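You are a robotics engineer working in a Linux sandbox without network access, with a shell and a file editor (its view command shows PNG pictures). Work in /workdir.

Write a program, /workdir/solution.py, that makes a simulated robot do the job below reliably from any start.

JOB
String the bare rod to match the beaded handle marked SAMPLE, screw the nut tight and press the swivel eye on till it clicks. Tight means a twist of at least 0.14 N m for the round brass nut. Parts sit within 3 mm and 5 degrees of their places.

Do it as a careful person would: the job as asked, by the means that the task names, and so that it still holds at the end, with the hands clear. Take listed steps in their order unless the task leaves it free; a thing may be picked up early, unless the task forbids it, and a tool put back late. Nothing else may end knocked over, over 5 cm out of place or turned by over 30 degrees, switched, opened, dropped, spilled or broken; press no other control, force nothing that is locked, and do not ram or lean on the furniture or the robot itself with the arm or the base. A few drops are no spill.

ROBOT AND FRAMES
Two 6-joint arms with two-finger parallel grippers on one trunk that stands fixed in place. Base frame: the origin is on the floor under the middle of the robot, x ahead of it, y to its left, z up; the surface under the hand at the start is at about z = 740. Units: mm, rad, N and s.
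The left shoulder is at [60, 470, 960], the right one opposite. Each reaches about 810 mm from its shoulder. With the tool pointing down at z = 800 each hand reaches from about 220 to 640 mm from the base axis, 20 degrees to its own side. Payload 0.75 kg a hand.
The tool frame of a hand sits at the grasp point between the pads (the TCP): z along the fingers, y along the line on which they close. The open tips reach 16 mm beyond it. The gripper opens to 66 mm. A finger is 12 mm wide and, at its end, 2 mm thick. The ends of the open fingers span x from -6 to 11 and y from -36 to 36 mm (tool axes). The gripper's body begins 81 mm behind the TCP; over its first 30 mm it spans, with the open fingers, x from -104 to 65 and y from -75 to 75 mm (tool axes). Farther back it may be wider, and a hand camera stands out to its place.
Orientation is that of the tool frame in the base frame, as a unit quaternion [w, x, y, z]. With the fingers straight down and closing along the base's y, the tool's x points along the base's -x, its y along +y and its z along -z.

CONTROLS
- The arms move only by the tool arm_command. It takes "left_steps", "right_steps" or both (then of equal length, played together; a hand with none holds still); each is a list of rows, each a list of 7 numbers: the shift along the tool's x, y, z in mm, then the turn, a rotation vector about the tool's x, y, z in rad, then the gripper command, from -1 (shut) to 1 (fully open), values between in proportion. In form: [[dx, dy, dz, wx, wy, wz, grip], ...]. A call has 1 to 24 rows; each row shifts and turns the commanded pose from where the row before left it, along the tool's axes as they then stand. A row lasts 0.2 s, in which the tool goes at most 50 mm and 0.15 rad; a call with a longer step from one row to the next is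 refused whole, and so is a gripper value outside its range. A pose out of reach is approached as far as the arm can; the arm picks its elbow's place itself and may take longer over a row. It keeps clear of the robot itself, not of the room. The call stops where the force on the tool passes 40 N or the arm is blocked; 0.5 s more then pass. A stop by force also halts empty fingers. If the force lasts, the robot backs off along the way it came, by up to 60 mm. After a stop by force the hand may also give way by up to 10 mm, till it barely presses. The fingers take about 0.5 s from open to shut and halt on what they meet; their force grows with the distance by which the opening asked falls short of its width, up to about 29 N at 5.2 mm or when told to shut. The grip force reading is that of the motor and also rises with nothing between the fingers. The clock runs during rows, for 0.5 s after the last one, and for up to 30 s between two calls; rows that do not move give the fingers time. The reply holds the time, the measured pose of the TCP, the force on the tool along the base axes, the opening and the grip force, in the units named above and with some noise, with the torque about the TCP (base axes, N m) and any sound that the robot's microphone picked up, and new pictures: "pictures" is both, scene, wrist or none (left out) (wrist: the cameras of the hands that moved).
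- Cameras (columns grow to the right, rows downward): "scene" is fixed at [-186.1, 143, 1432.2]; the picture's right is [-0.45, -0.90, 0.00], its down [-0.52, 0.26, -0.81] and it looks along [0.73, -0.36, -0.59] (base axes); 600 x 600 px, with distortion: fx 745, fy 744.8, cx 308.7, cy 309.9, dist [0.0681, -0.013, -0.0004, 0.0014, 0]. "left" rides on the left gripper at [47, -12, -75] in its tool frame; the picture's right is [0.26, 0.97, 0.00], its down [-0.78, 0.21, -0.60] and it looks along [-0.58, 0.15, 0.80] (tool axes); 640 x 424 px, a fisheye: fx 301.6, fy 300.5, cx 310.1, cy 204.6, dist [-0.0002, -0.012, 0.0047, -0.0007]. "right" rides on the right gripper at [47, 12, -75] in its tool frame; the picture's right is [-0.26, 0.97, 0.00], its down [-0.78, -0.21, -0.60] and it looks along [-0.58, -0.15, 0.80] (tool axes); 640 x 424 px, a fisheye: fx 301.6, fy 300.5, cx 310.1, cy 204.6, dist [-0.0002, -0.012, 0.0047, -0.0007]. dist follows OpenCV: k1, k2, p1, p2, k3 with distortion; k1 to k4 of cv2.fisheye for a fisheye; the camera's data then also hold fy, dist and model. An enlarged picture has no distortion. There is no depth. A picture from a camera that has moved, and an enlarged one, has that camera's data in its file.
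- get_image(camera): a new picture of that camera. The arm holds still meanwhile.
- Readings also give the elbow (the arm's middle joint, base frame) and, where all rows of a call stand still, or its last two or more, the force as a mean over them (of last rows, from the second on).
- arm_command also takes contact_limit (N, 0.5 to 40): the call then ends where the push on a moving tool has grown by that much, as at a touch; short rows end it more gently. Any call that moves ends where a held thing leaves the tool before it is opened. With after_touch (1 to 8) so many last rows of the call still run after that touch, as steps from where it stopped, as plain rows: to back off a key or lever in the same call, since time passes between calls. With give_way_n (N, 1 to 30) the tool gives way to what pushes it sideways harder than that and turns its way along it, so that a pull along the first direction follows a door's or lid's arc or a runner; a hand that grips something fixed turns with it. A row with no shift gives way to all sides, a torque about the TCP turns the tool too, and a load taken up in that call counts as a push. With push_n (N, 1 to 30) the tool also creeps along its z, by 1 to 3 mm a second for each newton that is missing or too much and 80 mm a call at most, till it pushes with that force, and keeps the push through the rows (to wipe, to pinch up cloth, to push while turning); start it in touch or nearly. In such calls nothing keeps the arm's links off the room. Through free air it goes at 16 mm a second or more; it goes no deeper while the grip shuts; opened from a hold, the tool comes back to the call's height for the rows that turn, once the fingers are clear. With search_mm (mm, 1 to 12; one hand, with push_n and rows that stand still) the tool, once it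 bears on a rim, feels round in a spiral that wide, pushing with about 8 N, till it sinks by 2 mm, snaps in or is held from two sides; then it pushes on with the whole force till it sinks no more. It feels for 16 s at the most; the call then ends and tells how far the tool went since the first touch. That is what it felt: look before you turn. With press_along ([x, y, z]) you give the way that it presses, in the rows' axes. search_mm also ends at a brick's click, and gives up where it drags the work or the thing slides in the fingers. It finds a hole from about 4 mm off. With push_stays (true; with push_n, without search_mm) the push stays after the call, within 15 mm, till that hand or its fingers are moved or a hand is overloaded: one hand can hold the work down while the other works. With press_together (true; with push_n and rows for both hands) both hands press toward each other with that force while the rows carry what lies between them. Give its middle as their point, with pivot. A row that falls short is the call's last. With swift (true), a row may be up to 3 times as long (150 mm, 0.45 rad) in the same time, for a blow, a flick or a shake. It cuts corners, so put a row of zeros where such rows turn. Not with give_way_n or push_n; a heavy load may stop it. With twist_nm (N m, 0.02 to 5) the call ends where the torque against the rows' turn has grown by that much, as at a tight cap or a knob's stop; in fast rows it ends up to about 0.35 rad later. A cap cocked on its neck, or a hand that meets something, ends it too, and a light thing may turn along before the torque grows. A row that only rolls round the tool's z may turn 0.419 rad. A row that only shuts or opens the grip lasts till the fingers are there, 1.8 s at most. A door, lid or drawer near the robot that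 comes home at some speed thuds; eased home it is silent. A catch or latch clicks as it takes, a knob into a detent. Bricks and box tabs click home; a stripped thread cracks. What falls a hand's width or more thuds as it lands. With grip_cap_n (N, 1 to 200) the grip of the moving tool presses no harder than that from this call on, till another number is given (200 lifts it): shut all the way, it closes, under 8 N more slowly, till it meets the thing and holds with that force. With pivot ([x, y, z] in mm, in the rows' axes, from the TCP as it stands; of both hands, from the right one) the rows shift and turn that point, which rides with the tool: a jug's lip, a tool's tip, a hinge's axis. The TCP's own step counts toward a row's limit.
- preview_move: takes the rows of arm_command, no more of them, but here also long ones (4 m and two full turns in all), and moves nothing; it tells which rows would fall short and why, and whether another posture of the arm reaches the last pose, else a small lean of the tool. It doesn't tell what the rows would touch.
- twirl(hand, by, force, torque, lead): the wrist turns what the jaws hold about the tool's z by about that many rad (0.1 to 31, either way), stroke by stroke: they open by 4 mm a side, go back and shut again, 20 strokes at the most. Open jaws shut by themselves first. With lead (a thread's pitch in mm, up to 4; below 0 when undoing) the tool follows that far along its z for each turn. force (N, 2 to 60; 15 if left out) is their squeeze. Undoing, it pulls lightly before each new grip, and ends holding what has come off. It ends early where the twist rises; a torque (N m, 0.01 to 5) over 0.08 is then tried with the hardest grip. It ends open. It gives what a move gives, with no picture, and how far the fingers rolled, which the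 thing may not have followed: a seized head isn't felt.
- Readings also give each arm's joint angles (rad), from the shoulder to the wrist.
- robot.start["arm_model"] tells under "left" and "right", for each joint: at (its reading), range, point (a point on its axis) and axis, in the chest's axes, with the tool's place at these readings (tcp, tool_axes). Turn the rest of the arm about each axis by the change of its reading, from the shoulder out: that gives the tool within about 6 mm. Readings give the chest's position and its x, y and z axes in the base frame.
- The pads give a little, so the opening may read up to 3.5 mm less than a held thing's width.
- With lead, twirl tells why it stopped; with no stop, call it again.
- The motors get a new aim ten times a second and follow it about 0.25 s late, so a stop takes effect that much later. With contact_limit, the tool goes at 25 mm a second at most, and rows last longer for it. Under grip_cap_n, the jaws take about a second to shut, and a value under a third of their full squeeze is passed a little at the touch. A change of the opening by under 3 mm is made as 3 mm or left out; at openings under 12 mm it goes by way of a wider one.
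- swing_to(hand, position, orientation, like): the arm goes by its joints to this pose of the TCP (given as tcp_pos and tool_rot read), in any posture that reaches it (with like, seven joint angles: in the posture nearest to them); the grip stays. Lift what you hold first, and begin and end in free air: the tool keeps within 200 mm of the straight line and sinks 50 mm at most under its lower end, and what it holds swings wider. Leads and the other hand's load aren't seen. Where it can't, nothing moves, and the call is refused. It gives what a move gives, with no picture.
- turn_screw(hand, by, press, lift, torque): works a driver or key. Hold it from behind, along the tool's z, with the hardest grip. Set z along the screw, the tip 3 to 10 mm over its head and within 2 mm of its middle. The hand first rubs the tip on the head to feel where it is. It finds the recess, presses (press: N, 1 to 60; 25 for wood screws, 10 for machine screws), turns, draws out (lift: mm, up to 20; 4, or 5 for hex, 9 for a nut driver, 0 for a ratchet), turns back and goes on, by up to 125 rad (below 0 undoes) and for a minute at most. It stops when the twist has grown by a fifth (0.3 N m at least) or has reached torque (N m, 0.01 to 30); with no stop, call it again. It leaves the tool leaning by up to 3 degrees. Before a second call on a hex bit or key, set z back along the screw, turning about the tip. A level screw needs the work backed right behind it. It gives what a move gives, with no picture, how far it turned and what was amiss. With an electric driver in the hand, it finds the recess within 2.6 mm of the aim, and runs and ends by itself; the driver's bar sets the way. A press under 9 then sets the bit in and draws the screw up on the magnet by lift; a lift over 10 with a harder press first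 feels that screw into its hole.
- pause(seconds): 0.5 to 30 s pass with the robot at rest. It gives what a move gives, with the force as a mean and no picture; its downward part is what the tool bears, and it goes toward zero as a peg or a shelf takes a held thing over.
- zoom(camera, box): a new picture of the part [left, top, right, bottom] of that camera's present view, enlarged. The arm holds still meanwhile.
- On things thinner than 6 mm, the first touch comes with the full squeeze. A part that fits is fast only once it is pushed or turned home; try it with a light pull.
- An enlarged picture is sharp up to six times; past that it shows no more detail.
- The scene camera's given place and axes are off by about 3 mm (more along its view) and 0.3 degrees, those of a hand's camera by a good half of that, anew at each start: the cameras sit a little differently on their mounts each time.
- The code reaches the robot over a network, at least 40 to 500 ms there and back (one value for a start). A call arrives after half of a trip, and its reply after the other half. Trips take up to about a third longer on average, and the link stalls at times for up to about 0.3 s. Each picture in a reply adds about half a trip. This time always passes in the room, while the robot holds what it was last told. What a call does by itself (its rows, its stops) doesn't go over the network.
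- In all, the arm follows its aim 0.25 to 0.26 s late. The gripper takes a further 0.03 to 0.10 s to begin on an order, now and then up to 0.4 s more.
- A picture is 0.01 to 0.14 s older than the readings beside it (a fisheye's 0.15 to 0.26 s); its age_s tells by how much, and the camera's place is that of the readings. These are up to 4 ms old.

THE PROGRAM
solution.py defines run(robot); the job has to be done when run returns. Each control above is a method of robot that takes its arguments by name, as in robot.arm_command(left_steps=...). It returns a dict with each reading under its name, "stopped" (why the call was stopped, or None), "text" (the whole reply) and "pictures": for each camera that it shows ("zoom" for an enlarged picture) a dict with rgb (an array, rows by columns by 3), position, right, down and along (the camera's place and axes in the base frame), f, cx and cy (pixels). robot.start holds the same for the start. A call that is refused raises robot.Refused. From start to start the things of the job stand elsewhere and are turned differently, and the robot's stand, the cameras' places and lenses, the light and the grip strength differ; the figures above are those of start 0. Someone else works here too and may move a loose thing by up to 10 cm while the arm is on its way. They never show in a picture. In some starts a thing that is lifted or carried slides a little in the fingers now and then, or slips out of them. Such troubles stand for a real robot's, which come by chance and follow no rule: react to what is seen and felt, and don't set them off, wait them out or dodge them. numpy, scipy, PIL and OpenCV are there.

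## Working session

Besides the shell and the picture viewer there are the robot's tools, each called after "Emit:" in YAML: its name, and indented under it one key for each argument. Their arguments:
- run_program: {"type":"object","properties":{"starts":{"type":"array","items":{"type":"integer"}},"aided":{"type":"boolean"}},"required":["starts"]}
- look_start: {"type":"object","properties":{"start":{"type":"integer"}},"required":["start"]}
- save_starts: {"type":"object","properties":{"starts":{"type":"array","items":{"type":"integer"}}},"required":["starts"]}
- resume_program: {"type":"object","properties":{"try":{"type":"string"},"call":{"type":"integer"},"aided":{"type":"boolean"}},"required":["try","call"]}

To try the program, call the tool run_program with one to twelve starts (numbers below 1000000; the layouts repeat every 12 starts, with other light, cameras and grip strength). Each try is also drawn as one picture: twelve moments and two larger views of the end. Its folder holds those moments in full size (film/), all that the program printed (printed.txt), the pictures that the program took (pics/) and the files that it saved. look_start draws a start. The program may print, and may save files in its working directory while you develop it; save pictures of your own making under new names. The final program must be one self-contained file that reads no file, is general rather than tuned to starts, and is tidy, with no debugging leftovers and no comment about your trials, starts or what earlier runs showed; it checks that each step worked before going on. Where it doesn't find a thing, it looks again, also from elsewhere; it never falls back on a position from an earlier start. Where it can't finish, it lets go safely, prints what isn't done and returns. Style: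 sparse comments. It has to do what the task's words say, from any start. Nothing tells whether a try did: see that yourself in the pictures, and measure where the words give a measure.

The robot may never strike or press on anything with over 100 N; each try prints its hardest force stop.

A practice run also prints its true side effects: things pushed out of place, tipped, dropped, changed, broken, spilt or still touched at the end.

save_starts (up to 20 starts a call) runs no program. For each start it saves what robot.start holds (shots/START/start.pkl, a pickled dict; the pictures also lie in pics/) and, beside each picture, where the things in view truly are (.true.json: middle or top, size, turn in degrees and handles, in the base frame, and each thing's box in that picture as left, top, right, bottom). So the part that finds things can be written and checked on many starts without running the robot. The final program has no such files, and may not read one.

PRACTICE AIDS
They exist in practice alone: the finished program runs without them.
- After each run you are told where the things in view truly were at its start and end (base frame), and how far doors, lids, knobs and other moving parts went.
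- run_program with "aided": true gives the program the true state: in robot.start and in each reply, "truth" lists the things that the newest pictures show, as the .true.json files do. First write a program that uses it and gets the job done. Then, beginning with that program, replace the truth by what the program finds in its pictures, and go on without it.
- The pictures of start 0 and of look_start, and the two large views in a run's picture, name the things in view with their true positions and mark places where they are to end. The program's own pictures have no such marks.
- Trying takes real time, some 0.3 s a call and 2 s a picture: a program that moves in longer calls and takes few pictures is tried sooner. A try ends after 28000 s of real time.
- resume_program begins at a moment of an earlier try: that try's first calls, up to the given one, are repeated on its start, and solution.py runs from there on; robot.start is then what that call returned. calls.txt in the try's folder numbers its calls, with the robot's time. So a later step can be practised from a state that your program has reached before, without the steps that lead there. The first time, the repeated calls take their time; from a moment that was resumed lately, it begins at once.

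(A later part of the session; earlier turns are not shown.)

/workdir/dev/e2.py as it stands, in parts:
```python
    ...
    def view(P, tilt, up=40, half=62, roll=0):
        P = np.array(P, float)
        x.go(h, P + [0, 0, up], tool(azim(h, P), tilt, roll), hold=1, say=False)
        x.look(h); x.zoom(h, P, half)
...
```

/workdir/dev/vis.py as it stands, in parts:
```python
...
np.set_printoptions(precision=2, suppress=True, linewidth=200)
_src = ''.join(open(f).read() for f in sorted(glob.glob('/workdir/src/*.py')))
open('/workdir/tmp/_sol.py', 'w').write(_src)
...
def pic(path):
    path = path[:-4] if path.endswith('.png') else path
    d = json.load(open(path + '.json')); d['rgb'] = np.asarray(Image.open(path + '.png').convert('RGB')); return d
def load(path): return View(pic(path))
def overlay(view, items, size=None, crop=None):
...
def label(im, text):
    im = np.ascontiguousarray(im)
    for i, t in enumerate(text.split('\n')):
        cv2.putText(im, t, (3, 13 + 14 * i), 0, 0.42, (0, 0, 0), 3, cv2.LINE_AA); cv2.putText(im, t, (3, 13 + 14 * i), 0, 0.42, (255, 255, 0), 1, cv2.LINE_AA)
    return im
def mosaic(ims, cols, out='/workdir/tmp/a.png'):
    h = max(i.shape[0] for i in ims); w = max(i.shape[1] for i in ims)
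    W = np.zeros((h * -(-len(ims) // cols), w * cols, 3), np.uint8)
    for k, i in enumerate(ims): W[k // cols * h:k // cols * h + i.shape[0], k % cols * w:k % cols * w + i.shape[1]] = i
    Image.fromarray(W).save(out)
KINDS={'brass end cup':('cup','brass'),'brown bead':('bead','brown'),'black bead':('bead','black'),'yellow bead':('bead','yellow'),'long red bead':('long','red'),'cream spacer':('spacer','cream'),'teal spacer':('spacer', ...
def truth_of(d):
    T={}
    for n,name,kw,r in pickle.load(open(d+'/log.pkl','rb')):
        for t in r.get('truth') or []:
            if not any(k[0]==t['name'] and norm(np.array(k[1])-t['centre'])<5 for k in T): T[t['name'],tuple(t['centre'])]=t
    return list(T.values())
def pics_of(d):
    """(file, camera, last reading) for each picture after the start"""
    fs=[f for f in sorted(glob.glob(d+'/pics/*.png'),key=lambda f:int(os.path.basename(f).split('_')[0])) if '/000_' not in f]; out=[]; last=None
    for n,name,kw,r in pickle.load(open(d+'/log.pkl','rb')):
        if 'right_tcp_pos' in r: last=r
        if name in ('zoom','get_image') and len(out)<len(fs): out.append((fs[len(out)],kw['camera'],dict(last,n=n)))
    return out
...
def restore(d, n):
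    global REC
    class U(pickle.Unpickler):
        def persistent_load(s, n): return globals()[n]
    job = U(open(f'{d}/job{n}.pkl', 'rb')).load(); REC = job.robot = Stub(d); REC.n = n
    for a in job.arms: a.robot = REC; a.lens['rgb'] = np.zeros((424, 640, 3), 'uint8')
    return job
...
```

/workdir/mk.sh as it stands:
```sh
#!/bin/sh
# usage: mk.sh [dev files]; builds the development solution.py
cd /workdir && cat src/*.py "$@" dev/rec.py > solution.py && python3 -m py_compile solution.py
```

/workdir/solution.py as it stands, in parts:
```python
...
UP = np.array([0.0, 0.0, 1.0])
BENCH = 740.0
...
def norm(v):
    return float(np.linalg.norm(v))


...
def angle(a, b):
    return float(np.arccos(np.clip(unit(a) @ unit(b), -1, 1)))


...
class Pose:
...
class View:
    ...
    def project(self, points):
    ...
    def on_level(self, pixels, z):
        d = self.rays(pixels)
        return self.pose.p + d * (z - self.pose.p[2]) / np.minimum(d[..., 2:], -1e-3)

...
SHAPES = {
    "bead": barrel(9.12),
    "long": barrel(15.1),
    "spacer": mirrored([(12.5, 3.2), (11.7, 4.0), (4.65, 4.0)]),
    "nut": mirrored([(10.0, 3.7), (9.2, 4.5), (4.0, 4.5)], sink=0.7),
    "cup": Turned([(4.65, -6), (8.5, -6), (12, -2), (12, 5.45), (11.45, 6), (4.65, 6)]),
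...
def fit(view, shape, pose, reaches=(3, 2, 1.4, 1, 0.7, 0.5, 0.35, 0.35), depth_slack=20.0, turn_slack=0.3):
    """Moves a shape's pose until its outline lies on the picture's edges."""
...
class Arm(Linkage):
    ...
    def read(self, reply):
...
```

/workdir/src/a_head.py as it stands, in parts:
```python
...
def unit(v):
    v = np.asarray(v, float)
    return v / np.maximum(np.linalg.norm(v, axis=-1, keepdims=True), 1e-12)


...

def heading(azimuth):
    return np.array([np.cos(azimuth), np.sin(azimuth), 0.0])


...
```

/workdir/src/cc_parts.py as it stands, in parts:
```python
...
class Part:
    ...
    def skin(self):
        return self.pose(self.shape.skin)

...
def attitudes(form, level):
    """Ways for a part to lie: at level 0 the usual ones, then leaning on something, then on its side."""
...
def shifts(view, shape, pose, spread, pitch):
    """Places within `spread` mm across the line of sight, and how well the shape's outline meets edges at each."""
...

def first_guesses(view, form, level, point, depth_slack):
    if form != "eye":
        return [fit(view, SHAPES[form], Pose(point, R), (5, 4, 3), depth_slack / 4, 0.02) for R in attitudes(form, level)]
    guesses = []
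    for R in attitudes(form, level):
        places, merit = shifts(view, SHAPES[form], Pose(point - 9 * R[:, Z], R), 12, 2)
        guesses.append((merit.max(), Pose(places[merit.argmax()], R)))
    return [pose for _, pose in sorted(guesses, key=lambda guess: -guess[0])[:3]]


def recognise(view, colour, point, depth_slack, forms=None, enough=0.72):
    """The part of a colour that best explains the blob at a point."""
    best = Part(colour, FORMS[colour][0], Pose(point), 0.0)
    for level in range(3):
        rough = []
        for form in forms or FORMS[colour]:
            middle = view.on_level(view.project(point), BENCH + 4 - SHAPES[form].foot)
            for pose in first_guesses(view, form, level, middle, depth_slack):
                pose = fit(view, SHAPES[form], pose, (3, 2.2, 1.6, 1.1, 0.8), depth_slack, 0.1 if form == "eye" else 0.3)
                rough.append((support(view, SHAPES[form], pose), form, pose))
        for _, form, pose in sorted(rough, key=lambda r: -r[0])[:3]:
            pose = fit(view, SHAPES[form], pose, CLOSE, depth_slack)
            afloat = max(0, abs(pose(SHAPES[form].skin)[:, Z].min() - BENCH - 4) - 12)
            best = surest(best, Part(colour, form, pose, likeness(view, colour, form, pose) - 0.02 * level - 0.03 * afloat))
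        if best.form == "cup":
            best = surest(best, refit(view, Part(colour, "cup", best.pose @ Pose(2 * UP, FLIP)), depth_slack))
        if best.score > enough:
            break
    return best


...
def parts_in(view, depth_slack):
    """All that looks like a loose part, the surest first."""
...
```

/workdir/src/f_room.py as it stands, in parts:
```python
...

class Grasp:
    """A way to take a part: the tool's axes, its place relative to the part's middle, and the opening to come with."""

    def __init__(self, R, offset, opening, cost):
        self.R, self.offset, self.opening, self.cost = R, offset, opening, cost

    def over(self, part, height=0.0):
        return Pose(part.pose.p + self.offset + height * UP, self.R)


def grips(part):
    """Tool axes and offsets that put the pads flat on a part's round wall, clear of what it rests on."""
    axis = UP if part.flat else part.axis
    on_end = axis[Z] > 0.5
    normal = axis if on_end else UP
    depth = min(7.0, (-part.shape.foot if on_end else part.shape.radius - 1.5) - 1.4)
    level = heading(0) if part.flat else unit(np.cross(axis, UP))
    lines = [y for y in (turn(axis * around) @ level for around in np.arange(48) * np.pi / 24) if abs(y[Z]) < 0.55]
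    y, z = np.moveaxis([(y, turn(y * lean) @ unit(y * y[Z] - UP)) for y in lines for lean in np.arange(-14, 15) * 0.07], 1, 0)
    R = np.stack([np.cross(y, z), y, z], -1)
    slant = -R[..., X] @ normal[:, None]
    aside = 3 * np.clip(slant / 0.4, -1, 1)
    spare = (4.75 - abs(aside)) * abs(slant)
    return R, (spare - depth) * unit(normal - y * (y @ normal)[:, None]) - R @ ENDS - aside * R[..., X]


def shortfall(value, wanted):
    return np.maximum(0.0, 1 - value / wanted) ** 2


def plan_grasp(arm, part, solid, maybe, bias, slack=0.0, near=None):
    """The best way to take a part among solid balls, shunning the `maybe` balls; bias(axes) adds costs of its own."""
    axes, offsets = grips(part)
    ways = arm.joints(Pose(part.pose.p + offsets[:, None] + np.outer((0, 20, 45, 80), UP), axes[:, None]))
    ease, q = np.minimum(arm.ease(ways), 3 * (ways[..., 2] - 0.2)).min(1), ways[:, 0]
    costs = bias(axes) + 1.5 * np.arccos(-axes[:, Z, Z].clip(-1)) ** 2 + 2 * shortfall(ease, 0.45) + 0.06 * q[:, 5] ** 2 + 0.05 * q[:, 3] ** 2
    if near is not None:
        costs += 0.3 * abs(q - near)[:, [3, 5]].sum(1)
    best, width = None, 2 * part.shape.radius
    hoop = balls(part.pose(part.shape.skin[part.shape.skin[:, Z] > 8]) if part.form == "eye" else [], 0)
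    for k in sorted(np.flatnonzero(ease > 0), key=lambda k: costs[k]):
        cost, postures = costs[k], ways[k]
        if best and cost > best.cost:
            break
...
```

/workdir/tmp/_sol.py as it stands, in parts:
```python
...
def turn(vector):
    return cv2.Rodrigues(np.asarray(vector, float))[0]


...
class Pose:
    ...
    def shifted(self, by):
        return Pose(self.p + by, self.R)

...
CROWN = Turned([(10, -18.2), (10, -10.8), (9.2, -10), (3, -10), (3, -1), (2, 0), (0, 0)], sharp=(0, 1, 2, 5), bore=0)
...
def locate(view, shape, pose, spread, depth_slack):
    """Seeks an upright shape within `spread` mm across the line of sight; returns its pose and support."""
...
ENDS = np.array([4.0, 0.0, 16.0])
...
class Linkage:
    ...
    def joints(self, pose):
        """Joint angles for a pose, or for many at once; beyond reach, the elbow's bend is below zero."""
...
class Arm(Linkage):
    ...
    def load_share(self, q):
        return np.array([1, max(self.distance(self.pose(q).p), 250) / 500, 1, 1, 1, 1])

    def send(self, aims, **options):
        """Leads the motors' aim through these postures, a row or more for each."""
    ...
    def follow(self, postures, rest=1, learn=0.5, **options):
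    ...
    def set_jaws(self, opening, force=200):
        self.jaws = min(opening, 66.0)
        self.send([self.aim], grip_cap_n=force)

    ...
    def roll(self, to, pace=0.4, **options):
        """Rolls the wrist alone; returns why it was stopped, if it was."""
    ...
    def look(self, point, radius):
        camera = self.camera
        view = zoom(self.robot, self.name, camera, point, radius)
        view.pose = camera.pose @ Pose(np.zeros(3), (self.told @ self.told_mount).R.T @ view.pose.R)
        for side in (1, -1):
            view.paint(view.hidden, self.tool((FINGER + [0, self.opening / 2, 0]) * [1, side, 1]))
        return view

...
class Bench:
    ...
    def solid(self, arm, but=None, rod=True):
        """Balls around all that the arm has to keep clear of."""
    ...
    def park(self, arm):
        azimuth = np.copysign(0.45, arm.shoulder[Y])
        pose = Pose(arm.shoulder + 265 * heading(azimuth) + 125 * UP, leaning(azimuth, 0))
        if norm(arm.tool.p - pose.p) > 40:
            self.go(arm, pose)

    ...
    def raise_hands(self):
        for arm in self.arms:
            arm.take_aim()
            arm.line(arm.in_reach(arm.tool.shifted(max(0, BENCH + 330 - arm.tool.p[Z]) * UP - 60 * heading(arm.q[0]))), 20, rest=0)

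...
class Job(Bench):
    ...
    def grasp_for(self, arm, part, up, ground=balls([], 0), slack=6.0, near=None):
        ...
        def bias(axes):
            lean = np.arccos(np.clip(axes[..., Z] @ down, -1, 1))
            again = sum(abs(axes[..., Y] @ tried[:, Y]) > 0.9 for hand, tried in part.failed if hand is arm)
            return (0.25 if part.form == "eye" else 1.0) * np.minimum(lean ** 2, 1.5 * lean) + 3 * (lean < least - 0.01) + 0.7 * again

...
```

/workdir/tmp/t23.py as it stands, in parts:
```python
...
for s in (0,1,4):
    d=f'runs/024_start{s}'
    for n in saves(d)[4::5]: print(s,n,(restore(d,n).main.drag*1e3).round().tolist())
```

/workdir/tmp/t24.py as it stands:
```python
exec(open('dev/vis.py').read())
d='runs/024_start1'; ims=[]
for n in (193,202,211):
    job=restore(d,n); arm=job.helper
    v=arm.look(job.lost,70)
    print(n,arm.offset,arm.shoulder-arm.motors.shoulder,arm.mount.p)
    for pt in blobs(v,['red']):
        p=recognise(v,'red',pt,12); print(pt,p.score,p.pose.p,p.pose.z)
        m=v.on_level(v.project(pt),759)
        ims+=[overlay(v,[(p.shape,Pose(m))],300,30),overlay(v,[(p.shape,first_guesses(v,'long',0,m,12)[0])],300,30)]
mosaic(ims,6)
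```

View /workdir/tmp/a.png

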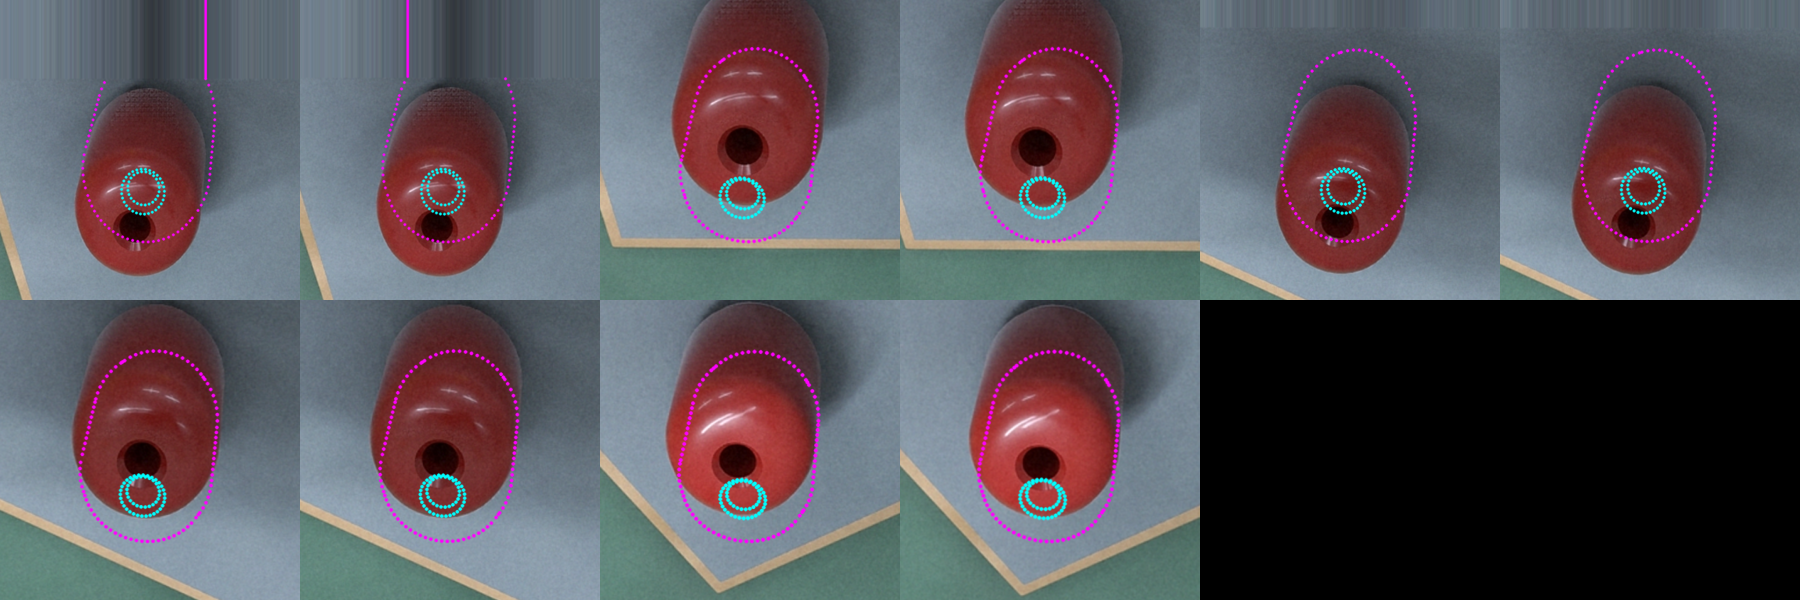

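```bash
cd /workdir && python3 - <<'EOF'
def sub(path, old, new):
    s = open(path).read(); assert s.count(old) == 1, (path, old, s.count(old)); open(path, 'w').write(s.replace(old, new))
P='src/cc_parts.py'
sub(P, '''def first_guesses(view, form, level, point, depth_slack):
    if form != "eye":
        return [fit(view, SHAPES[form], Pose(point, R), (5, 4, 3), depth_slack / 4, 0.02) for R in attitudes(form, level)]
    guesses = []
    for R in attitudes(form, level):
        places, merit = shifts(view, SHAPES[form], Pose(point - 9 * R[:, Z], R), 12, 2)
        guesses.append((merit.max(), Pose(places[merit.argmax()], R)))
    return [pose for _, pose in sorted(guesses, key=lambda guess: -guess[0])[:3]]
''', '''def first_guesses(view, form, level, point):
    shape, guesses = SHAPES[form], []
    middle = view.on_level(view.project(point), BENCH + 4 - shape.foot)
    for R in attitudes(form, level):
        pose = Pose(middle - 0.37 * (shape.top + shape.foot) * R[:, Z], R)
        places, merit = shifts(view, shape, pose, min(12, 0.6 * shape.extent), 1.5)
        guesses.append((merit.max(), Pose(places[merit.argmax()], R)))
    return [pose for _, pose in sorted(guesses, key=lambda guess: -guess[0])[:4]]
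''')
sub(P, '''            middle = view.on_level(view.project(point), BENCH + 4 - SHAPES[form].foot)
            for pose in first_guesses(view, form, level, middle, depth_slack):
''', '''            for pose in first_guesses(view, form, level, point):
''')
EOF
cat > tmp/t25.py <<'EOF'
import sys
if len(sys.argv)>1:
    exec(open('dev/vis.py').read().replace("sorted(glob.glob('/workdir/src/*.py'))","['/workdir/tmp/old.py']"))
else: exec(open('dev/vis.py').read())
import time
res=[];fp=[];t0=time.time()
for s in (0,1,3,4,8,11):
    d=f'runs/024_start{s}'
    T=[t for t in pickle.load(open(d+'/log.pkl','rb'))[0][3]['truth'] if t['name'] in KINDS]
    best={}
    for f,c,r in pics_of(d):
        if c!='scene' or r['n']>30: continue
        for p in parts_in(load(f),3):
            m=[i for i,t in enumerate(T) if norm((p.skin.mean(0)-t['centre'])[:2])<24 and KINDS[t['name']]==(p.form,p.colour)]
            if m: best[m[0]]=max(best.get(m[0],(0,)),(p.score,np.degrees(angle(p.pose.z if p.form in('cup','eye') else p.axis,UP))))
            elif p.score>.45 and p.colour not in('pink','yellow'): fp.append((s,str(p),p.pose.p[:2].round().tolist(),round(float(p.score),2)))
    for i,t in enumerate(T):
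        b=best.get(i,(0,0)); res.append(b[0])
        if b[0]<.58 or abs(b[1]-t['tilt'])%180>10: print(s,t['name'],t['centre'],t['tilt'],np.round(b,2))
print(np.percentile(res,[10,25,50]),fp,time.time()-t0)
EOF
sed -n '1,/^import pickle as _pickle/p' runs/024_start0/solution.py > tmp/old.py
(python3 tmp/t25.py old > tmp/o1.txt &  python3 tmp/t25.py > tmp/o2.txt; wait); cat tmp/o1.txt; echo; cat tmp/o2.txt
sed -i 's/first_guesses(v,.long.,0,m,12)/first_guesses(v,"long",0,m)/' tmp/t24.py; python3 tmp/t24.py | grep -v '^[12]'
python3 - <<'EOF'
import pickle,numpy as np
for s in (0,1,3,4,8,11):
    L=pickle.load(open(f'/workdir/runs/024_start{s}/log.pkl','rb'))
    z=np.array([r['right_wrist_force'][2] for n,name,kw,r in L[:360] if 'right_steps' in kw])
    print(s,np.percentile(z,[50,90,97]).round(1),np.sort(z)[-5:])
EOF
```

```text
1 brass end cup [283.0, 138.0, 746.0] 0 [0 0]
4 teal spacer [420.0, 270.0, 744.0] 0 [0 0]
4 black bead [557.0, -395.0, 749.0] 180 [0.7  1.15]
4 cream spacer [498.0, 9.0, 744.0] 0 [0.57 1.44]
4 swivel eye [252.0, 68.0, 746.0] 103 [  0.52 102.19]
8 brass end cup [554.0, 157.0, 746.0] 0 [0 0]
8 cream spacer [552.0, 20.0, 752.0] 0 [0.56 1.32]
8 black bead [635.0, -200.0, 752.0] 26 [ 0.5 11.2]
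8 teal spacer [609.0, -56.0, 744.0] 0 [0 0]
11 black bead [482.0, -322.0, 753.0] 38 [ 0.23 34.71]
11 black bead [553.0, -345.0, 749.0] 0 [0.47 6.15]
[0.56 0.68 0.76] [(0, 'brass nut', [512.0, -299.0], 0.46), (0, 'brass cup', [510.0, -297.0], 0.47), (0, 'brass nut', [443.0, 194.0], 0.54), (0, 'brass nut', [508.0, 143.0], 0.47), (0, 'brass cup', [624.0, -332.0], 0.47), (0, 'red bead', [819.0, -459.0], 0.48), (0, 'black bead', [771.0, -429.0], 0.5), (0, 'red bead', [818.0, -458.0], 0.46), (1, 'brown bead', [791.0, -215.0], 0.47), (1, 'brown bead', [792.0, -219.0], 0.47), (1, 'brown bead', [789.0, -221.0], 0.49), (3, 'brass nut', [432.0, 348.0], 0.49), (3, 'brass nut', [690.0, -283.0], 0.45), (3, 'brass cup', [610.0, -254.0], 0.53), (3, 'brass nut', [431.0, 241.0], 0.45), (3, 'brass nut', [432.0, 348.0], 0.55), (3, 'brass cup', [611.0, -255.0], 0.56), (3, 'black bead', [734.0, -312.0], 0.49), (4, 'brass nut', [474.0, -82.0], 0.54), (4, 'brass nut', [474.0, -82.0], 0.53), (4, 'brass nut', [475.0, -83.0], 0.51), (4, 'brass nut', [474.0, -83.0], 0.51), (4, 'cream spacer', [569.0, 401.0], 0.46), (8, 'brass nut', [451.0, -185.0], 0.53), (8, 'brass nut', [451.0, -185.0], 0.56), (8, 'cream spacer', [551.0, 157.0], 0.49), (8, 'cream spacer', [551.0, 158.0], 0.52), (8, 'cream spacer', [550.0, 158.0], 0.53), (8, 'cream spacer', [551.0, 158.0], 0.53), (11, 'brass nut', [509.0, -307.0], 0.45), (11, 'brass nut', [436.0, 196.0], 0.45), (11, 'black bead', [770.0, -448.0], 0.59), (11, 'black bead', [770.0, -448.0], 0.59)] 413.0773570537567

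1 brass end cup [283.0, 138.0, 746.0] 0 [0 0]
4 teal spacer [420.0, 270.0, 744.0] 0 [0 0]
4 black bead [557.0, -395.0, 749.0] 180 [0.7  1.14]
4 cream spacer [498.0, 9.0, 744.0] 0 [0.58 0.68]
4 swivel eye [252.0, 68.0, 746.0] 103 [  0.48 106.29]
8 brass end cup [554.0, 157.0, 746.0] 0 [0 0]
8 cream spacer [552.0, 20.0, 752.0] 0 [0.56 1.19]
8 teal spacer [609.0, -56.0, 744.0] 0 [0 0]
11 black bead [482.0, -322.0, 753.0] 38 [ 0.24 43.39]
11 black bead [553.0, -345.0, 749.0] 0 [ 0.4  15.41]
[0.58 0.68 0.76] [(0, 'brass cup', [510.0, -297.0], 0.46), (0, 'brass nut', [512.0, -299.0], 0.45), (0, 'brass nut', [443.0, 194.0], 0.54), (0, 'brass nut', [508.0, 142.0], 0.47), (0, 'brass nut', [443.0, 144.0], 0.46), (0, 'brass cup', [624.0, -334.0], 0.45), (0, 'brass nut', [443.0, 194.0], 0.5), (0, 'black bead', [771.0, -430.0], 0.48), (0, 'black bead', [773.0, -426.0], 0.49), (0, 'red bead', [818.0, -458.0], 0.47), (1, 'brown bead', [788.0, -220.0], 0.52), (1, 'brass nut', [452.0, 397.0], 0.46), (1, 'brass nut', [452.0, 451.0], 0.46), (1, 'brown bead', [791.0, -222.0], 0.5), (1, 'brown bead', [789.0, -221.0], 0.49), (3, 'brass nut', [432.0, 348.0], 0.49), (3, 'brass cup', [611.0, -255.0], 0.52), (3, 'brown bead', [707.0, -295.0], 0.49), (3, 'brass cup', [611.0, -255.0], 0.53), (3, 'brass nut', [432.0, 348.0], 0.54), (3, 'brass nut', [495.0, 244.0], 0.49), (3, 'brass nut', [495.0, 298.0], 0.46), (3, 'black bead', [831.0, -371.0], 0.51), (3, 'brass nut', [495.0, 242.0], 0.46), (3, 'brass nut', [495.0, 298.0], 0.45), (4, 'brass nut', [474.0, -82.0], 0.54), (4, 'brass nut', [474.0, -82.0], 0.53), (4, 'brass nut', [475.0, -83.0], 0.5), (4, 'brass nut', [474.0, -83.0], 0.51), (8, 'brass nut', [451.0, -185.0], 0.53), (8, 'brass nut', [451.0, -185.0], 0.56), (8, 'cream spacer', [551.0, 158.0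], 0.5), (8, 'cream spacer', [551.0, 158.0], 0.52), (8, 'cream spacer', [551.0, 158.0], 0.54), (8, 'cream spacer', [551.0, 158.0], 0.53), (11, 'brass nut', [509.0, -307.0], 0.45), (11, 'brass nut', [436.0, 195.0], 0.5), (11, 'black bead', [772.0, -445.0], 0.55), (11, 'black bead', [770.0, -448.0], 0.59)] 425.6082384586334
[579.41  73.2  750.  ] 0.8519534344355671 [578.79  73.06 765.16] [0. 0. 1.]
[597.09  63.54 750.  ] 0.5570211811066732 [580.24  71.99 763.64] [-0.03  0.04  1.  ]
[581.07  72.69 750.  ] 0.8493687591074603 [579.31  72.7  765.92] [-0.    0.01  1.  ]
[596.44  73.47 750.  ] 0.8496033625134539 [579.31  72.7  765.92] [-0.    0.01  1.  ]
[589.81  58.65 750.  ] 0.8342448978183359 [578.67  74.11 765.28] [ 0. -0.  1.]
0 [2.6 3.7 4.4] [5.6 5.7 6.7 7.3 7.4]
1 [2.1 3.5 3.8] [4.4 4.6 4.8 6.1 7. ]
3 [2.4 3.9 7.7] [3.5 3.5 3.9 6.6 9.6]
4 [2.  3.4 3.8] [4.2 4.2 4.3 4.3 6.3]
8 [2.3 3.6 4.3] [4.5 4.5 4.5 4.6 5. ]
11 [ 2.8  4.1 14.2] [20.1 21.7 24.8 25.9 29. ]
```

```bash
cd /workdir && python3 - <<'EOF'
def sub(path, old, new):
    s = open(path).read(); assert s.count(old) == 1, (path, old, s.count(old)); open(path, 'w').write(s.replace(old, new))
F='src/f_room.py'
s = open(F).read()
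a, b = s.index('class Grasp:'), s.index('def shortfall')
s = s[:a] + '''class Grasp:
    """A way to take a part: the tool's axes, its place relative to the part's middle, and the opening to come with."""

    def __init__(self, R, offset, opening, cost):
        self.R, self.offset, self.opening, self.cost = R, offset, opening, cost

    def over(self, part, height=0.0):
        return Pose(part.pose.p + self.offset + height * square_to(self.R[:, Y], UP), self.R)


def grips(part):
    """Tool axes and offsets that put the pads on a part's round wall, clear of what it rests on, and how poor each is."""
    axis = UP if part.flat else part.axis
    on_end = axis[Z] > 0.5
    normal = axis if on_end else UP
    depth = min(7.0, (-part.shape.foot if on_end else part.shape.radius - 1.5) - 1.4)
    level = heading(0) if part.flat else unit(np.cross(axis, UP))
    around, skew, lean = (v.reshape(-1, 1) for v in np.meshgrid(np.arange(48) * np.pi / 24, np.arange(-2, 3) * depth / 50, np.arange(-14, 15) * 0.07))
    y = unit(np.cos(around) * level + np.sin(around) * np.cross(axis, level) + skew * axis)
    z = np.cos(lean) * square_to(y, -UP) + np.sin(lean) * np.cross(y, square_to(y, -UP))
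    x = np.cross(y, z)
    slant = -x @ normal[:, None]
    aside = 3 * np.clip(slant / 0.4, -1, 1)
    ends = ((4.75 - abs(aside)) * abs(slant) - depth) * square_to(y, normal) - aside * x
    floor = part.shape.foot if part.flat else part.skin[:, Z].min() - part.pose.p[Z]
    lift = np.maximum(0, floor + 1.3 - ends[:, Z] + 4.75 * abs(x[:, Z]) + (part.shape.radius + 8) * abs(y[:, Z]))
    good = (abs(y[:, Z]) < 0.55) & (lift < 0.7 * depth)
    axes = np.stack([x, y, z], -1)
    return axes[good], (ends + np.outer(lift, UP) - axes @ ENDS)[good], (8 * abs(skew[:, 0]) + 2 * lift / depth)[good]


''' + s[b:]
open(F,'w').write(s)
sub(F, '''    axes, offsets = grips(part)
    ways = arm.joints(Pose(part.pose.p + offsets[:, None] + np.outer((0, 20, 45, 80), UP), axes[:, None]))
''', '''    axes, offsets, costs = grips(part)
    heights = np.array([[0], [20], [45], [80]]) * square_to(axes[..., Y], UP)[:, None]
    ways = arm.joints(Pose(part.pose.p + offsets[:, None] + heights, axes[:, None]))
''')
sub(F, "    costs = bias(axes) + 1.5", "    costs += bias(axes) + 1.5")
sub('src/a_head.py', '''def heading(azimuth):''', '''def square_to(axis, direction):
    return unit(direction - axis * (axis @ direction)[..., None])


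def heading(azimuth):''')
EOF
cat > tmp/t26.py <<'EOF'
exec(open('dev/vis.py').read())
import time
def dbg(*a): print(*a)
for d,n,name in (('runs/024_start8',287,'black bead'),('runs/024_start11',135,'black bead'),('runs/024_start0',557,'brass eye')):
    job=restore(d,n); arm=job.main
    part=[p for p in job.parts if str(p)==name and p.failed][0]
    print(part.pose.p,part.pose.z,job.sample,arm.shoulder); part.failed=[]
    t=time.time(); g=job.grasp_for(arm,part,int(name=='brass eye'),slack=1.0); print(time.time()-t)
    if g:
        gaps,low=arm.gaps([arm.joints(g.over(part,h)) for h in (0,20,45,80)],g.opening,job.solid(arm,part))
        print(' y',g.R[:,1],'skew',g.R[:,1]@part.pose.z,'z',g.R[:,2],gaps[:,:10].min(),gaps[:,10:].min(),gaps.min(0)[10:].argmin(),low.min())
EOF
python3 tmp/t26.py; python3 tmp/t22.py | cut -c1-330
```

```text
[ 635.69 -197.    748.71] [0.03 0.46 0.89] [ 647.38 -252.55  739.15] [  57.14 -471.19  958.49]
  grasp right 6.334926796532974 43.6 [ 0.52  1.32  0.54 -0.27  1.01 -0.76] lean 0.3616949098607132 0.0
0.963810920715332
 y [-0.92  0.16 -0.35] skew -0.26962992551997067 z [ 0.35 -0.06 -0.94] 5.374659122872097 13.367355080478596 1 736.8998051665635
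[ 476.66 -320.65  751.43] [-0.  -0.6  0.8] [ 646.57 -352.47  740.21] [  60.86 -466.64  961.72]
  grasp right 1.2970821779983914 43.6 [0.1  0.81 1.68 0.84 0.69 0.5 ] lean 0.514645739375341 0.0
0.8647780418395996
 y [0.87 0.4  0.3 ] skew 9.672952620793232e-18 z [ 0.08  0.49 -0.87] 4.826266910327603 27.599737894292893 6 738.3274796440886
[568.26  68.6  748.16] [ 0.7   0.68 -0.23] [ 652.5  -357.19  739.66] [  63.34 -470.41  958.73]
  grasp right
0.2973763942718506
0 brass cup [ 644. -267.] R 3.6 L None m 70 1.1s; brass eye [565.  70.] R None L 2.9 m None 0.3s
1 black bead [559. -70.] R 3.6 L None m 70 0.9s; red bead [584.  72.] R None L 1.2 m None 0.0s; teal spacer [517. 134.] R None L 0.2 m None 0.0s
2 cream spacer [599. -13.] R 4.0 L 3.3 m 70 0.2s; teal spacer [553. -36.] R 3.2 L 3.9 m 70 0.3s; teal spacer [ 649. -118.] R 3.4 L None m 70 0.2s; black bead [ 730. -302.] R 5.5 L None m 70 0.5s; brown bead [402. 155.] R 3.2 L 0.0 m 70 0.1s; brass nut [ 600. -165.] R 2.6 L None m 13 0.8s
3 black bead [592. -85.] R 2.7 L None m 70 0.3s; brown bead [ 675. -150.] R 5.9 L None m 70 0.5s; brass eye [348. 174.] R 3.1 L 0.7 m 7 0.1s
4 brass cup [572.  72.] R None L 1.1 m None 0.0s; cream spacer [561. 233.] R None L 0.3 m None 0.0s; teal spacer [597. -57.] R 2.7 L None m 70 0.1s; teal spacer [420. 270.] R None L 0.0 m None 0.0s; cream spacer [498.   9.] R 6.6 L 1.4 m 70 1.2s; brown bead [636. 131.] R None L 1.5 m None 0.1s
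5 black bead [ 682. -195.] R 2.7 L None m 70 0.1s
6 brass cup [578. 161.] R None L 0.5 m None 0.0s; teal spacer [499. 233.] R None L 0.3 m None 0.0s; cream spacer [589. -61.] R 2.9 L None m 70 0.2s
7 brass eye [544.  65.] R 3.7 L 2.0 m None 0.0s
8 brass cup [554. 157.] R None L 0.3 m None 0.0s; black bead [ 635. -200.] R None L None m None 1.2s; teal spacer [609. -56.] R 3.7 L None m 70 0.3s; cream spacer [ 720. -323.] R 3.1 L None m 70 0.3s; brass eye [ 480. -211.] R 2.7 L None m 7 1.5s
9 brass cup [596. 126.] R None L 1.0 m None 0.0s; cream spacer [ 510. -231.] R 6.8 L None m 70 3.2s; brown bead [ 691. -173.] R 3.2 L None m 70 0.1s
10 black bead [420. 173.] R None L 0.0 m None 0.4s; red bead [ 547. -133.] R 3.3 L None m 70 2.2s; brass eye [ 649. -103.] R 4.7 L None m None 0.0s
11 teal spacer [ 598. -266.] R 3.9 L None m 70 2.6s; brown bead [ 657. -172.] R 2.7 L None m 70 0.2s; brass nut [ 534. -217.] R 2.6 L None m 13 2.7s; brass eye [ 641. -231.] R 5.4 L None m None 0.7s
```

```bash
cd /workdir && cat > tmp/t27.py <<'EOF'
exec(open('dev/vis.py').read())
d=sys.argv[1]; n0,a,b=map(int,sys.argv[2:5])
L=pickle.load(open(d+'/log.pkl','rb'))
job=restore(d,n0); arm=job.main; P=arm.motors.pose(arm.aim)
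for n,name,kw,r in L[n0+1:b+1]:
    if name=='swing_to':
        w,x,y,z=kw['orientation']; P=Pose(kw['position'],Rotation.from_quat([x,y,z,w]).as_matrix())
    for row in kw.get('right_steps',[]): P=P@Pose(row[:3],turn(row[3:6]))
    if 'right_tcp_pos' in r and n>=a:
        arm.read(r); aim=arm.motors.joints(P); raw=np.array(r['right_joint angles'])[arm.index]*arm.sign+arm.zero
        print(n,len(kw.get('right_steps',[])),'aimz %.1f z %.1f'%(P.p[2],arm.told.p[2]),'aim',(aim[1:3]*1e3).round(),'raw',(raw[1:3]*1e3).round(),'rd',(arm.reading[1:3]*1e3).round(),'r%.1f o%.0f'%(aim[5],arm.opening),arm.force[2],'J' if 'joints allow' in r['text'] else '')
EOF
python3 tmp/t27.py runs/024_start4 590 593 621
```

```text
593 7 aimz 989.2 z 979.0 aim [1033.  298.] raw [1067.  270.] rd [1065.  270.] r-0.0 o35 -0.5 J
594 7 aimz 989.2 z 980.4 aim [1033.  298.] raw [1067.  263.] rd [1066.  264.] r-2.7 o35 0.5 J
595 4 aimz 984.1 z 975.1 aim [1042.  298.] raw [1070.  275.] rd [1070.  275.] r-2.7 o35 -3.6 J
596 2 aimz 983.3 z 974.0 aim [1042.  300.] raw [1074.  272.] rd [1073.  272.] r-2.7 o35 3.8 J
597 2 aimz 994.8 z 969.7 aim [1020.  303.] raw [1069.  294.] rd [1069.  294.] r-2.7 o35 2.4 J
598 3 aimz 998.1 z 982.2 aim [1021.  291.] raw [1060.  270.] rd [1059.  271.] r-2.7 o35 -3.8 J
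599 4 aimz 984.8 z 977.7 aim [1041.  297.] raw [1065.  277.] rd [1064.  277.] r-2.7 o35 -1.0 J
600 1 aimz 984.8 z 971.3 aim [1041.  297.] raw [1086.  256.] rd [1086.  257.] r-2.7 o19 6.3 J
601 14 aimz 984.8 z 971.6 aim [1041.  297.] raw [1083.  265.] rd [1081.  265.] r2.7 o19 6.6 J
602 1 aimz 984.8 z 975.9 aim [1041.  297.] raw [1086.  240.] rd [1086.  241.] r2.7 o32 -3.5 J
603 14 aimz 984.8 z 963.0 aim [1041.  297.] raw [1097.  265.] rd [1096.  265.] r-2.7 o32 -0.4 J
604 5 aimz 992.7 z 968.6 aim [1027.  298.] raw [1091.  256.] rd [1091.  256.] r-2.7 o32 3.3 J
605 3 aimz 994.3 z 970.3 aim [1021.  304.] raw [1076.  279.] rd [1075.  280.] r-2.7 o32 -2.3 J
606 3 aimz 995.9 z 985.4 aim [1019.  303.] raw [1065.  247.] rd [1065.  248.] r-2.7 o32 -4.3 J
607 5 aimz 979.4 z 956.4 aim [1044.  309.] raw [1084.  308.] rd [1085.  309.] r-2.7 o32 3.0 J
608 7 aimz 996.9 z 978.9 aim [1021.  294.] raw [1072.  258.] rd [1072.  258.] r-2.7 o32 2.4 J
609 1 aimz 996.9 z 978.4 aim [1021.  294.] raw [1065.  273.] rd [1064.  274.] r-2.7 o19 6.2 J
610 14 aimz 996.9 z 980.3 aim [1021.  294.] raw [1070.  256.] rd [1070.  256.] r2.7 o19 -0.7 J
611 1 aimz 996.9 z 982.6 aim [1021.  294.] raw [1065.  258.] rd [1065.  258.] r2.7 o32 -3.8 J
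612 14 aimz 996.9 z 976.6 aim [1021.  294.] raw [1074.  261.] rd [1074.  262.] r-2.7 o32 -1.9 J
613 4 aimz 994.6 z 985.5 aim [1021.  303.] raw [1070.  239.] rd [1070.  240.] r-2.7 o32 -1.9 J
614 5 aimz 992.6 z 968.5 aim [1021.  309.] raw [1076.  287.] rd [1075.  287.] r-2.7 o32 2.7 J
615 3 aimz 996.5 z 973.6 aim [1019.  300.] raw [1069.  280.] rd [1069.  281.] r-2.7 o32 -3.8 J
616 1 aimz 996.5 z 973.5 aim [1019.  300.] raw [1069.  282.] rd [1069.  283.] r-2.7 o19 0.1 J
617 14 aimz 996.5 z 973.7 aim [1019.  300.] raw [1072.  275.] rd [1072.  275.] r2.7 o18 -5.0 J
618 1 aimz 996.5 z 978.3 aim [1019.  300.] raw [1070.  265.] rd [1069.  265.] r2.7 o32 -2.8 J
619 14 aimz 996.5 z 972.9 aim [1019.  300.] raw [1062.  298.] rd [1062.  298.] r-2.7 o32 1.9 J
620 1 aimz 996.5 z 985.4 aim [1019.  300.] raw [1046.  287.] rd [1045.  288.] r-2.7 o5 2.8 J
621 0 aimz 996.5 z 985.4 aim [1019.  300.] raw [1046.  287.] rd [1045.  288.] r-2.7 o5 1.9 
```

```bash
cd /workdir && cat > tmp/t28.py <<'EOF'
import pickle,numpy as np,glob,collections
np.set_printoptions(precision=2,suppress=True,linewidth=200)
D=[];txt=collections.Counter()
for d in glob.glob('runs/024_*')+glob.glob('runs/012_*'):
    last=None
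    for n,name,kw,r in pickle.load(open(d+'/log.pkl','rb')):
        if 'right_tcp_pos' not in r: continue
        for l in r.get('text','').split('\n'):
            if 'joints allow' in l: txt[l[:60]+'..'+l[-60:]]+=1
        for h in ('right','left'):
            rows=np.array(kw.get(h+'_steps',[[1]*7]))
            if abs(rows[:,:5]).max()<1e-6: D.append((r[h+'_joint angles'][3]-.197,abs(r[h+'_tcp_pos'][2]-last[h+'_tcp_pos'][2]),abs(rows[:,5]).max()>1e-3,int(d.split('start')[1]),r[h+'_joint angles'][5]))
        last=r
D=np.array(D); print(txt.most_common(2))
for lo,hi in zip([0,.25,.3,.35,.4,.5,.6,.8,1.1],[.25,.3,.35,.4,.5,.6,.8,1.1,3]):
    m=(D[:,0]>=lo)&(D[:,0]<hi)
    if m.any(): print(lo,hi,m.sum(),np.percentile(D[m,1],[50,90,100]),sorted(set(D[m,3].astype(int).tolist())))
EOF
python3 tmp/t28.py; python3 tmp/t27.py runs/024_start1 461 465 492 | cut -c1-100
```

```text
[("right joints allow a turn about the tool's z of: [2.967, -2...t joints allow a turn about the tool's z of: [2.967, -2.967]", 815), ("right joints allow a turn about the tool's z of: [5.76, -0.1..ht joints allow a turn about the tool's z of: [5.76, -0.175]", 129)]
0 0.25 15 [ 2.4   7.88 10.9 ] [1, 4]
0.25 0.3 91 [ 2.8  9.  14.2] [1, 4]
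0.3 0.35 25 [2.3 5.7 8.2] [1, 4]
0.4 0.5 1 [0.2 0.2 0.2] [1]
0.5 0.6 9 [0.3  1.08 1.4 ] [0, 1, 2, 4, 8]
0.6 0.8 25 [0.2  1.64 2.2 ] [0, 1, 2, 3, 4, 11]
0.8 1.1 66 [0.3 1.5 3.4] [0, 1, 2, 3, 4, 8, 11]
1.1 3 331 [0.2 1.3 7.2] [0, 1, 2, 3, 4, 8, 11]
465 7 aimz 985.3 z 977.9 aim [1052.  275.] raw [1079.  244.] rd [1080.  245.] r0.0 o34 -4.2 J
466 7 aimz 985.3 z 970.2 aim [1052.  275.] raw [1091.  249.] rd [1091.  249.] r-2.7 o34 -2.4 J
467 3 aimz 992.4 z 968.9 aim [1013.  325.] raw [1063.  305.] rd [1064.  306.] r-2.7 o34 -2.3 J
468 2 aimz 997.6 z 977.0 aim [1012.  310.] raw [1055.  298.] rd [1054.  298.] r-2.7 o34 -4.0 J
469 3 aimz 980.2 z 966.9 aim [1035.  323.] raw [1056.  328.] rd [1056.  328.] r-2.7 o34 0.5 J
470 3 aimz 982.0 z 968.9 aim [1038.  312.] raw [1056.  321.] rd [1056.  321.] r-2.7 o34 -1.5 J
471 3 aimz 982.3 z 973.7 aim [1040.  306.] raw [1056.  303.] rd [1057.  304.] r-2.7 o34 -4.1 J
472 1 aimz 982.3 z 973.5 aim [1040.  306.] raw [1058.  303.] rd [1058.  303.] r-2.7 o19 3.7 J
473 14 aimz 982.3 z 971.3 aim [1040.  306.] raw [1083.  261.] rd [1083.  262.] r2.7 o19 7.6 J
474 1 aimz 982.3 z 973.6 aim [1040.  306.] raw [1079.  260.] rd [1080.  260.] r2.7 o32 -3.8 J
475 14 aimz 982.3 z 967.1 aim [1040.  306.] raw [1079.  284.] rd [1079.  284.] r-2.7 o32 -3.9 J
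476 3 aimz 993.4 z 971.2 aim [1015.  317.] raw [1063.  298.] rd [1064.  299.] r-2.7 o32 -1.9 J
477 1 aimz 993.4 z 971.0 aim [1015.  317.] raw [1060.  307.] rd [1060.  307.] r-2.7 o19 3.9 J
478 14 aimz 993.4 z 973.4 aim [1015.  317.] raw [1058.  301.] rd [1058.  302.] r2.7 o19 -1.5 J
479 1 aimz 993.4 z 973.7 aim [1015.  317.] raw [1058.  300.] rd [1058.  301.] r2.7 o32 -3.7 J
480 14 aimz 993.4 z 973.9 aim [1015.  317.] raw [1060.  298.] rd [1059.  298.] r-2.7 o32 1.9 J
481 3 aimz 993.6 z 974.9 aim [1014.  318.] raw [1058.  296.] rd [1058.  296.] r-2.7 o32 2.7 J
482 3 aimz 976.5 z 969.6 aim [1043.  321.] raw [1063.  303.] rd [1064.  303.] r-2.7 o32 -2.3 J
483 2 aimz 992.2 z 969.5 aim [1015.  321.] raw [1063.  305.] rd [1063.  305.] r-2.7 o32 1.8 J
484 2 aimz 997.5 z 977.3 aim [1014.  305.] raw [1062.  284.] rd [1061.  284.] r-2.7 o32 3.7 J
485 3 aimz 993.2 z 974.5 aim [1015.  319.] raw [1060.  294.] rd [1060.  294.] r-2.7 o32 -3.2 J
486 1 aimz 993.2 z 971.0 aim [1015.  319.] raw [1060.  307.] rd [1060.  307.] r-2.7 o19 -0.5 J
487 14 aimz 993.2 z 976.1 aim [1015.  319.] raw [1053.  301.] rd [1054.  302.] r2.7 o19 -0.9 J
488 1 aimz 993.2 z 976.2 aim [1015.  319.] raw [1051.  303.] rd [1052.  304.] r2.7 o32 -4.0 J
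489 14 aimz 993.2 z 970.5 aim [1015.  319.] raw [1055.  317.] rd [1055.  317.] r-2.7 o32 -1.6 J
490 1 aimz 993.2 z 982.1 aim [1015.  319.] raw [1046.  296.] rd [1046.  296.] r-2.7 o19 -6.3 J
491 14 aimz 993.2 z 982.1 aim [1015.  319.] raw [1039.  308.] rd [1039.  309.] r2.7 o5 0.2 J
492 1 aimz 993.2 z 979.0 aim [1015.  319.] raw [1046.  305.] rd [1046.  306.] r2.7 o32 0.4 J
```

```bash
cd /workdir && cat > dev/e8.py <<'EOF'
def run(robot):
    job = Job(robot); arm = job.main
    job.raise_hands(); job.park(job.helper)
    dbg(arm.limits)
    for bend in (0.6, 0.5, 0.45, 0.4, 0.36, 0.32, 0.28):
        q = np.array([-0.2, 1.19 - bend / 2, bend, 0, 1.85 - bend / 2, 0])
        arm.follow(list(np.linspace(arm.q, q, 12 if bend == 0.6 else 3)[1:]))
        arm.follow([q])
        for relax in (0, 1):
            if relax: arm.send([arm.reading + arm.drag.mean(0) * arm.load_share(arm.q)])
            z = [arm.told.p[2]]
            for k in range(4):
                arm.set_jaws(20.0 if k % 2 else 32.0); z.append(arm.told.p[2])
                arm.roll(1.5 if k % 2 else -1.5); z.append(arm.told.p[2])
            dbg(bend, relax, arm.reading[2], arm.aim[2], np.round(np.array(z[1:]) - z[0], 1))
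        arm.roll(0)


EOF
./mk.sh dev/e8.py
```

```text
(no output)
```

Emit:
run_program:
  starts: [4]
  aided: true

```text
start 4: the program ran to its end; ended at 263 s after 145 calls; force stops 0; side effects: none; picture: runs/025_start4/film.png
truly, at the start (base frame, mm): brass end cup middle [572.0, 72.0, 754.0], turned 160.0 degrees; brown bead middle [548.0, -139.0, 749.0], turned 154.0 degrees; cream spacer middle [561.0, 233.0, 750.0], turned -105.0 degrees; black bead middle [414.0, -41.0, 752.0], turned -86.0 degrees; teal spacer middle [597.0, -57.0, 744.0], turned 138.0 degrees; long red bead middle [681.0, -279.0, 755.0], turned -70.0 degrees; teal spacer middle [420.0, 270.0, 744.0], turned 158.0 degrees; black bead middle [557.0, -395.0, 749.0], turned -108.0 degrees; cream spacer middle [498.0, 9.0, 744.0], turned 87.0 degrees; brown bead middle [636.0, 131.0, 749.0], turned -96.0 degrees; brass end cup middle [455.0, -325.0, 754.0], turned 90.0 degrees; round brass nut middle [298.0, -131.0, 744.0], turned 38.0 degrees; swivel eye middle [252.0, 68.0, 746.0], turned 103.0 degrees; yellow bead middle [441.0, 77.0, 757.0], turned 91.0 degrees; letter e type block middle [445.0, 343.0, 764.0], turned -90.0 degrees; bead board middle [500.0, 139.0, 744.0], turned -89.0 degrees
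truly, at the end (base frame, mm): brass end cup middle [572.0, 72.0, 754.0], turned 160.0 degrees; brown bead middle [548.0, -139.0, 749.0], turned 154.0 degrees; cream spacer middle [561.0, 233.0, 750.0], turned -105.0 degrees; black bead middle [414.0, -41.0, 752.0], turned -86.0 degrees; teal spacer middle [597.0, -57.0, 744.0], turned 138.0 degrees; long red bead middle [681.0, -279.0, 755.0], turned -70.0 degrees; teal spacer middle [420.0, 270.0, 744.0], turned 158.0 degrees; black bead middle [557.0, -395.0, 749.0], turned -108.0 degrees; cream spacer middle [498.0, 9.0, 744.0], turned 87.0 degrees; brown bead middle [636.0, 131.0, 749.0], turned -96.0 degrees; brass end cup middle [455.0, -325.0, 754.0], turned 90.0 degrees; round brass nut middle [298.0, -131.0, 744.0], turned 38.0 degrees; swivel eye middle [252.0, 68.0, 746.0], turned 103.0 degrees; black thread cone middle [860.0, -600.0, 802.0], turned 90.0 degrees; blue clamp frame middle [415.0, 650.0, 756.0], turned -90.0 degrees; frame rest middle [415.0, 650.0, 747.0], turned -90.0 degrees
```

```bash
cd /workdir && cat runs/025_start4/trace.txt | cut -c1-150
```

```text
camera right [ 0.29 -0.71  1.74] 0.95
camera left [ 0.87 -1.92 -2.91] 0.9
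[[-3.05 -1.62  0.05 -3.05  0.25 -3.05]
 [ 3.05  1.42  2.91  3.05  2.2   3.05]]
0.6 0 0.6 0.59 [-0.2 -2.4 -1.  -1.8 -2.  -4.4 -7.9 -3. ]
0.6 1 0.6 0.59 [-5.  -3.1 -2.9 -0.8 -1.4  1.4  1.3 -1.1]
0.5 0 0.51 0.5 [-0.7 -0.8  0.7 -1.5  1.6  3.1  3.1  0.4]
0.5 1 0.52 0.51 [0.1 3.2 3.8 2.8 2.9 7.2 5.2 4. ]
0.45 0 0.44 0.43 [ 0.   0.  -1.7 -5.  -6.1 -5.6 -9.3 -1. ]
0.45 1 0.45 0.43 [ 0.  -0.4  3.   2.6  2.7  3.8  1.1  0.4]
0.4 0 0.39 0.38 [ 0.2 -3.4 -5.8 -3.9 -6.4 -5.2 -5.3 -4.5]
0.4 1 0.4 0.38 [ 0.1 -5.7 -5.2  3.5  5.1 -0.7 -1.5 -4. ]
0.36 0 0.35 0.33 [  0.   -0.2  -1.5  -5.3 -12.5  -4.5  -5.5  -7.7]
0.36 1 0.32 0.33 [ 0.  -8.1 -7.7 -4.9 -4.7  0.3 -1.1  6. ]
0.32 0 0.34 0.32 [ -0.9  -5.   -9.7  -1.5  -0.3  -8.6  -8.8 -10.2]
0.32 1 0.35 0.32 [  0.1 -10.4  -5.1  -5.2  -3.3  -1.2  -0.7  -7.5]
0.28 0 0.31 0.28 [ -1.6  -5.4  -2.3 -16.3 -10.   -8.   -7.2 -18.6]
0.28 1 0.3 0.29 [ 5.5 -6.3 -7.   5.5  6.  -9.7  5.5 -5.1]
real 136.64 cpu 0.53
```

```bash
cd /workdir && cat > tmp/t29.py <<'EOF'
exec(open('dev/vis.py').read())
from scipy.optimize import least_squares
def view_at(d,n0,n):
    job=restore(d,n0); arm=job.main; L=pickle.load(open(d+'/log.pkl','rb'))
    arm.read([r for k,_,_,r in L[:n] if 'right_tcp_pos' in r][-1]); REC.n=n
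    return job,arm.look(job.tip,30)
if __name__=='__main__':
    ims=[]
    for s,n0,ns in ((0,611,(602,604)),(11,501,(492,494)),(1,689,(688,))):
        for n in ns:
            job,v=view_at(f'runs/024_start{s}',n0,n)
            p,sc=locate(v,CROWN,Pose(job.tip),6,6); im=overlay(v,[(CROWN,p.shifted(-7*UP)@Pose(7*UP))],320,22); ims.append(label(im,f'{s}:{n} {sc:.2f}'))
    for s in (0,11):
        d=f'runs/024_start{s}'
        for f,c,r in pics_of(d)[-2:]: ims.append(label(cv2.resize(pic(f)['rgb'],(320,320),interpolation=cv2.INTER_AREA),f"{s}:{r['n']}"))
    ims.append(cv2.resize(v.rgb//(1+v.hidden[...,None])+np.uint8([80,0,0])*v.hidden[...,None],(320,320)))
    mosaic(ims,5)
EOF
python3 tmp/t29.py
```

```text
(no output)
```

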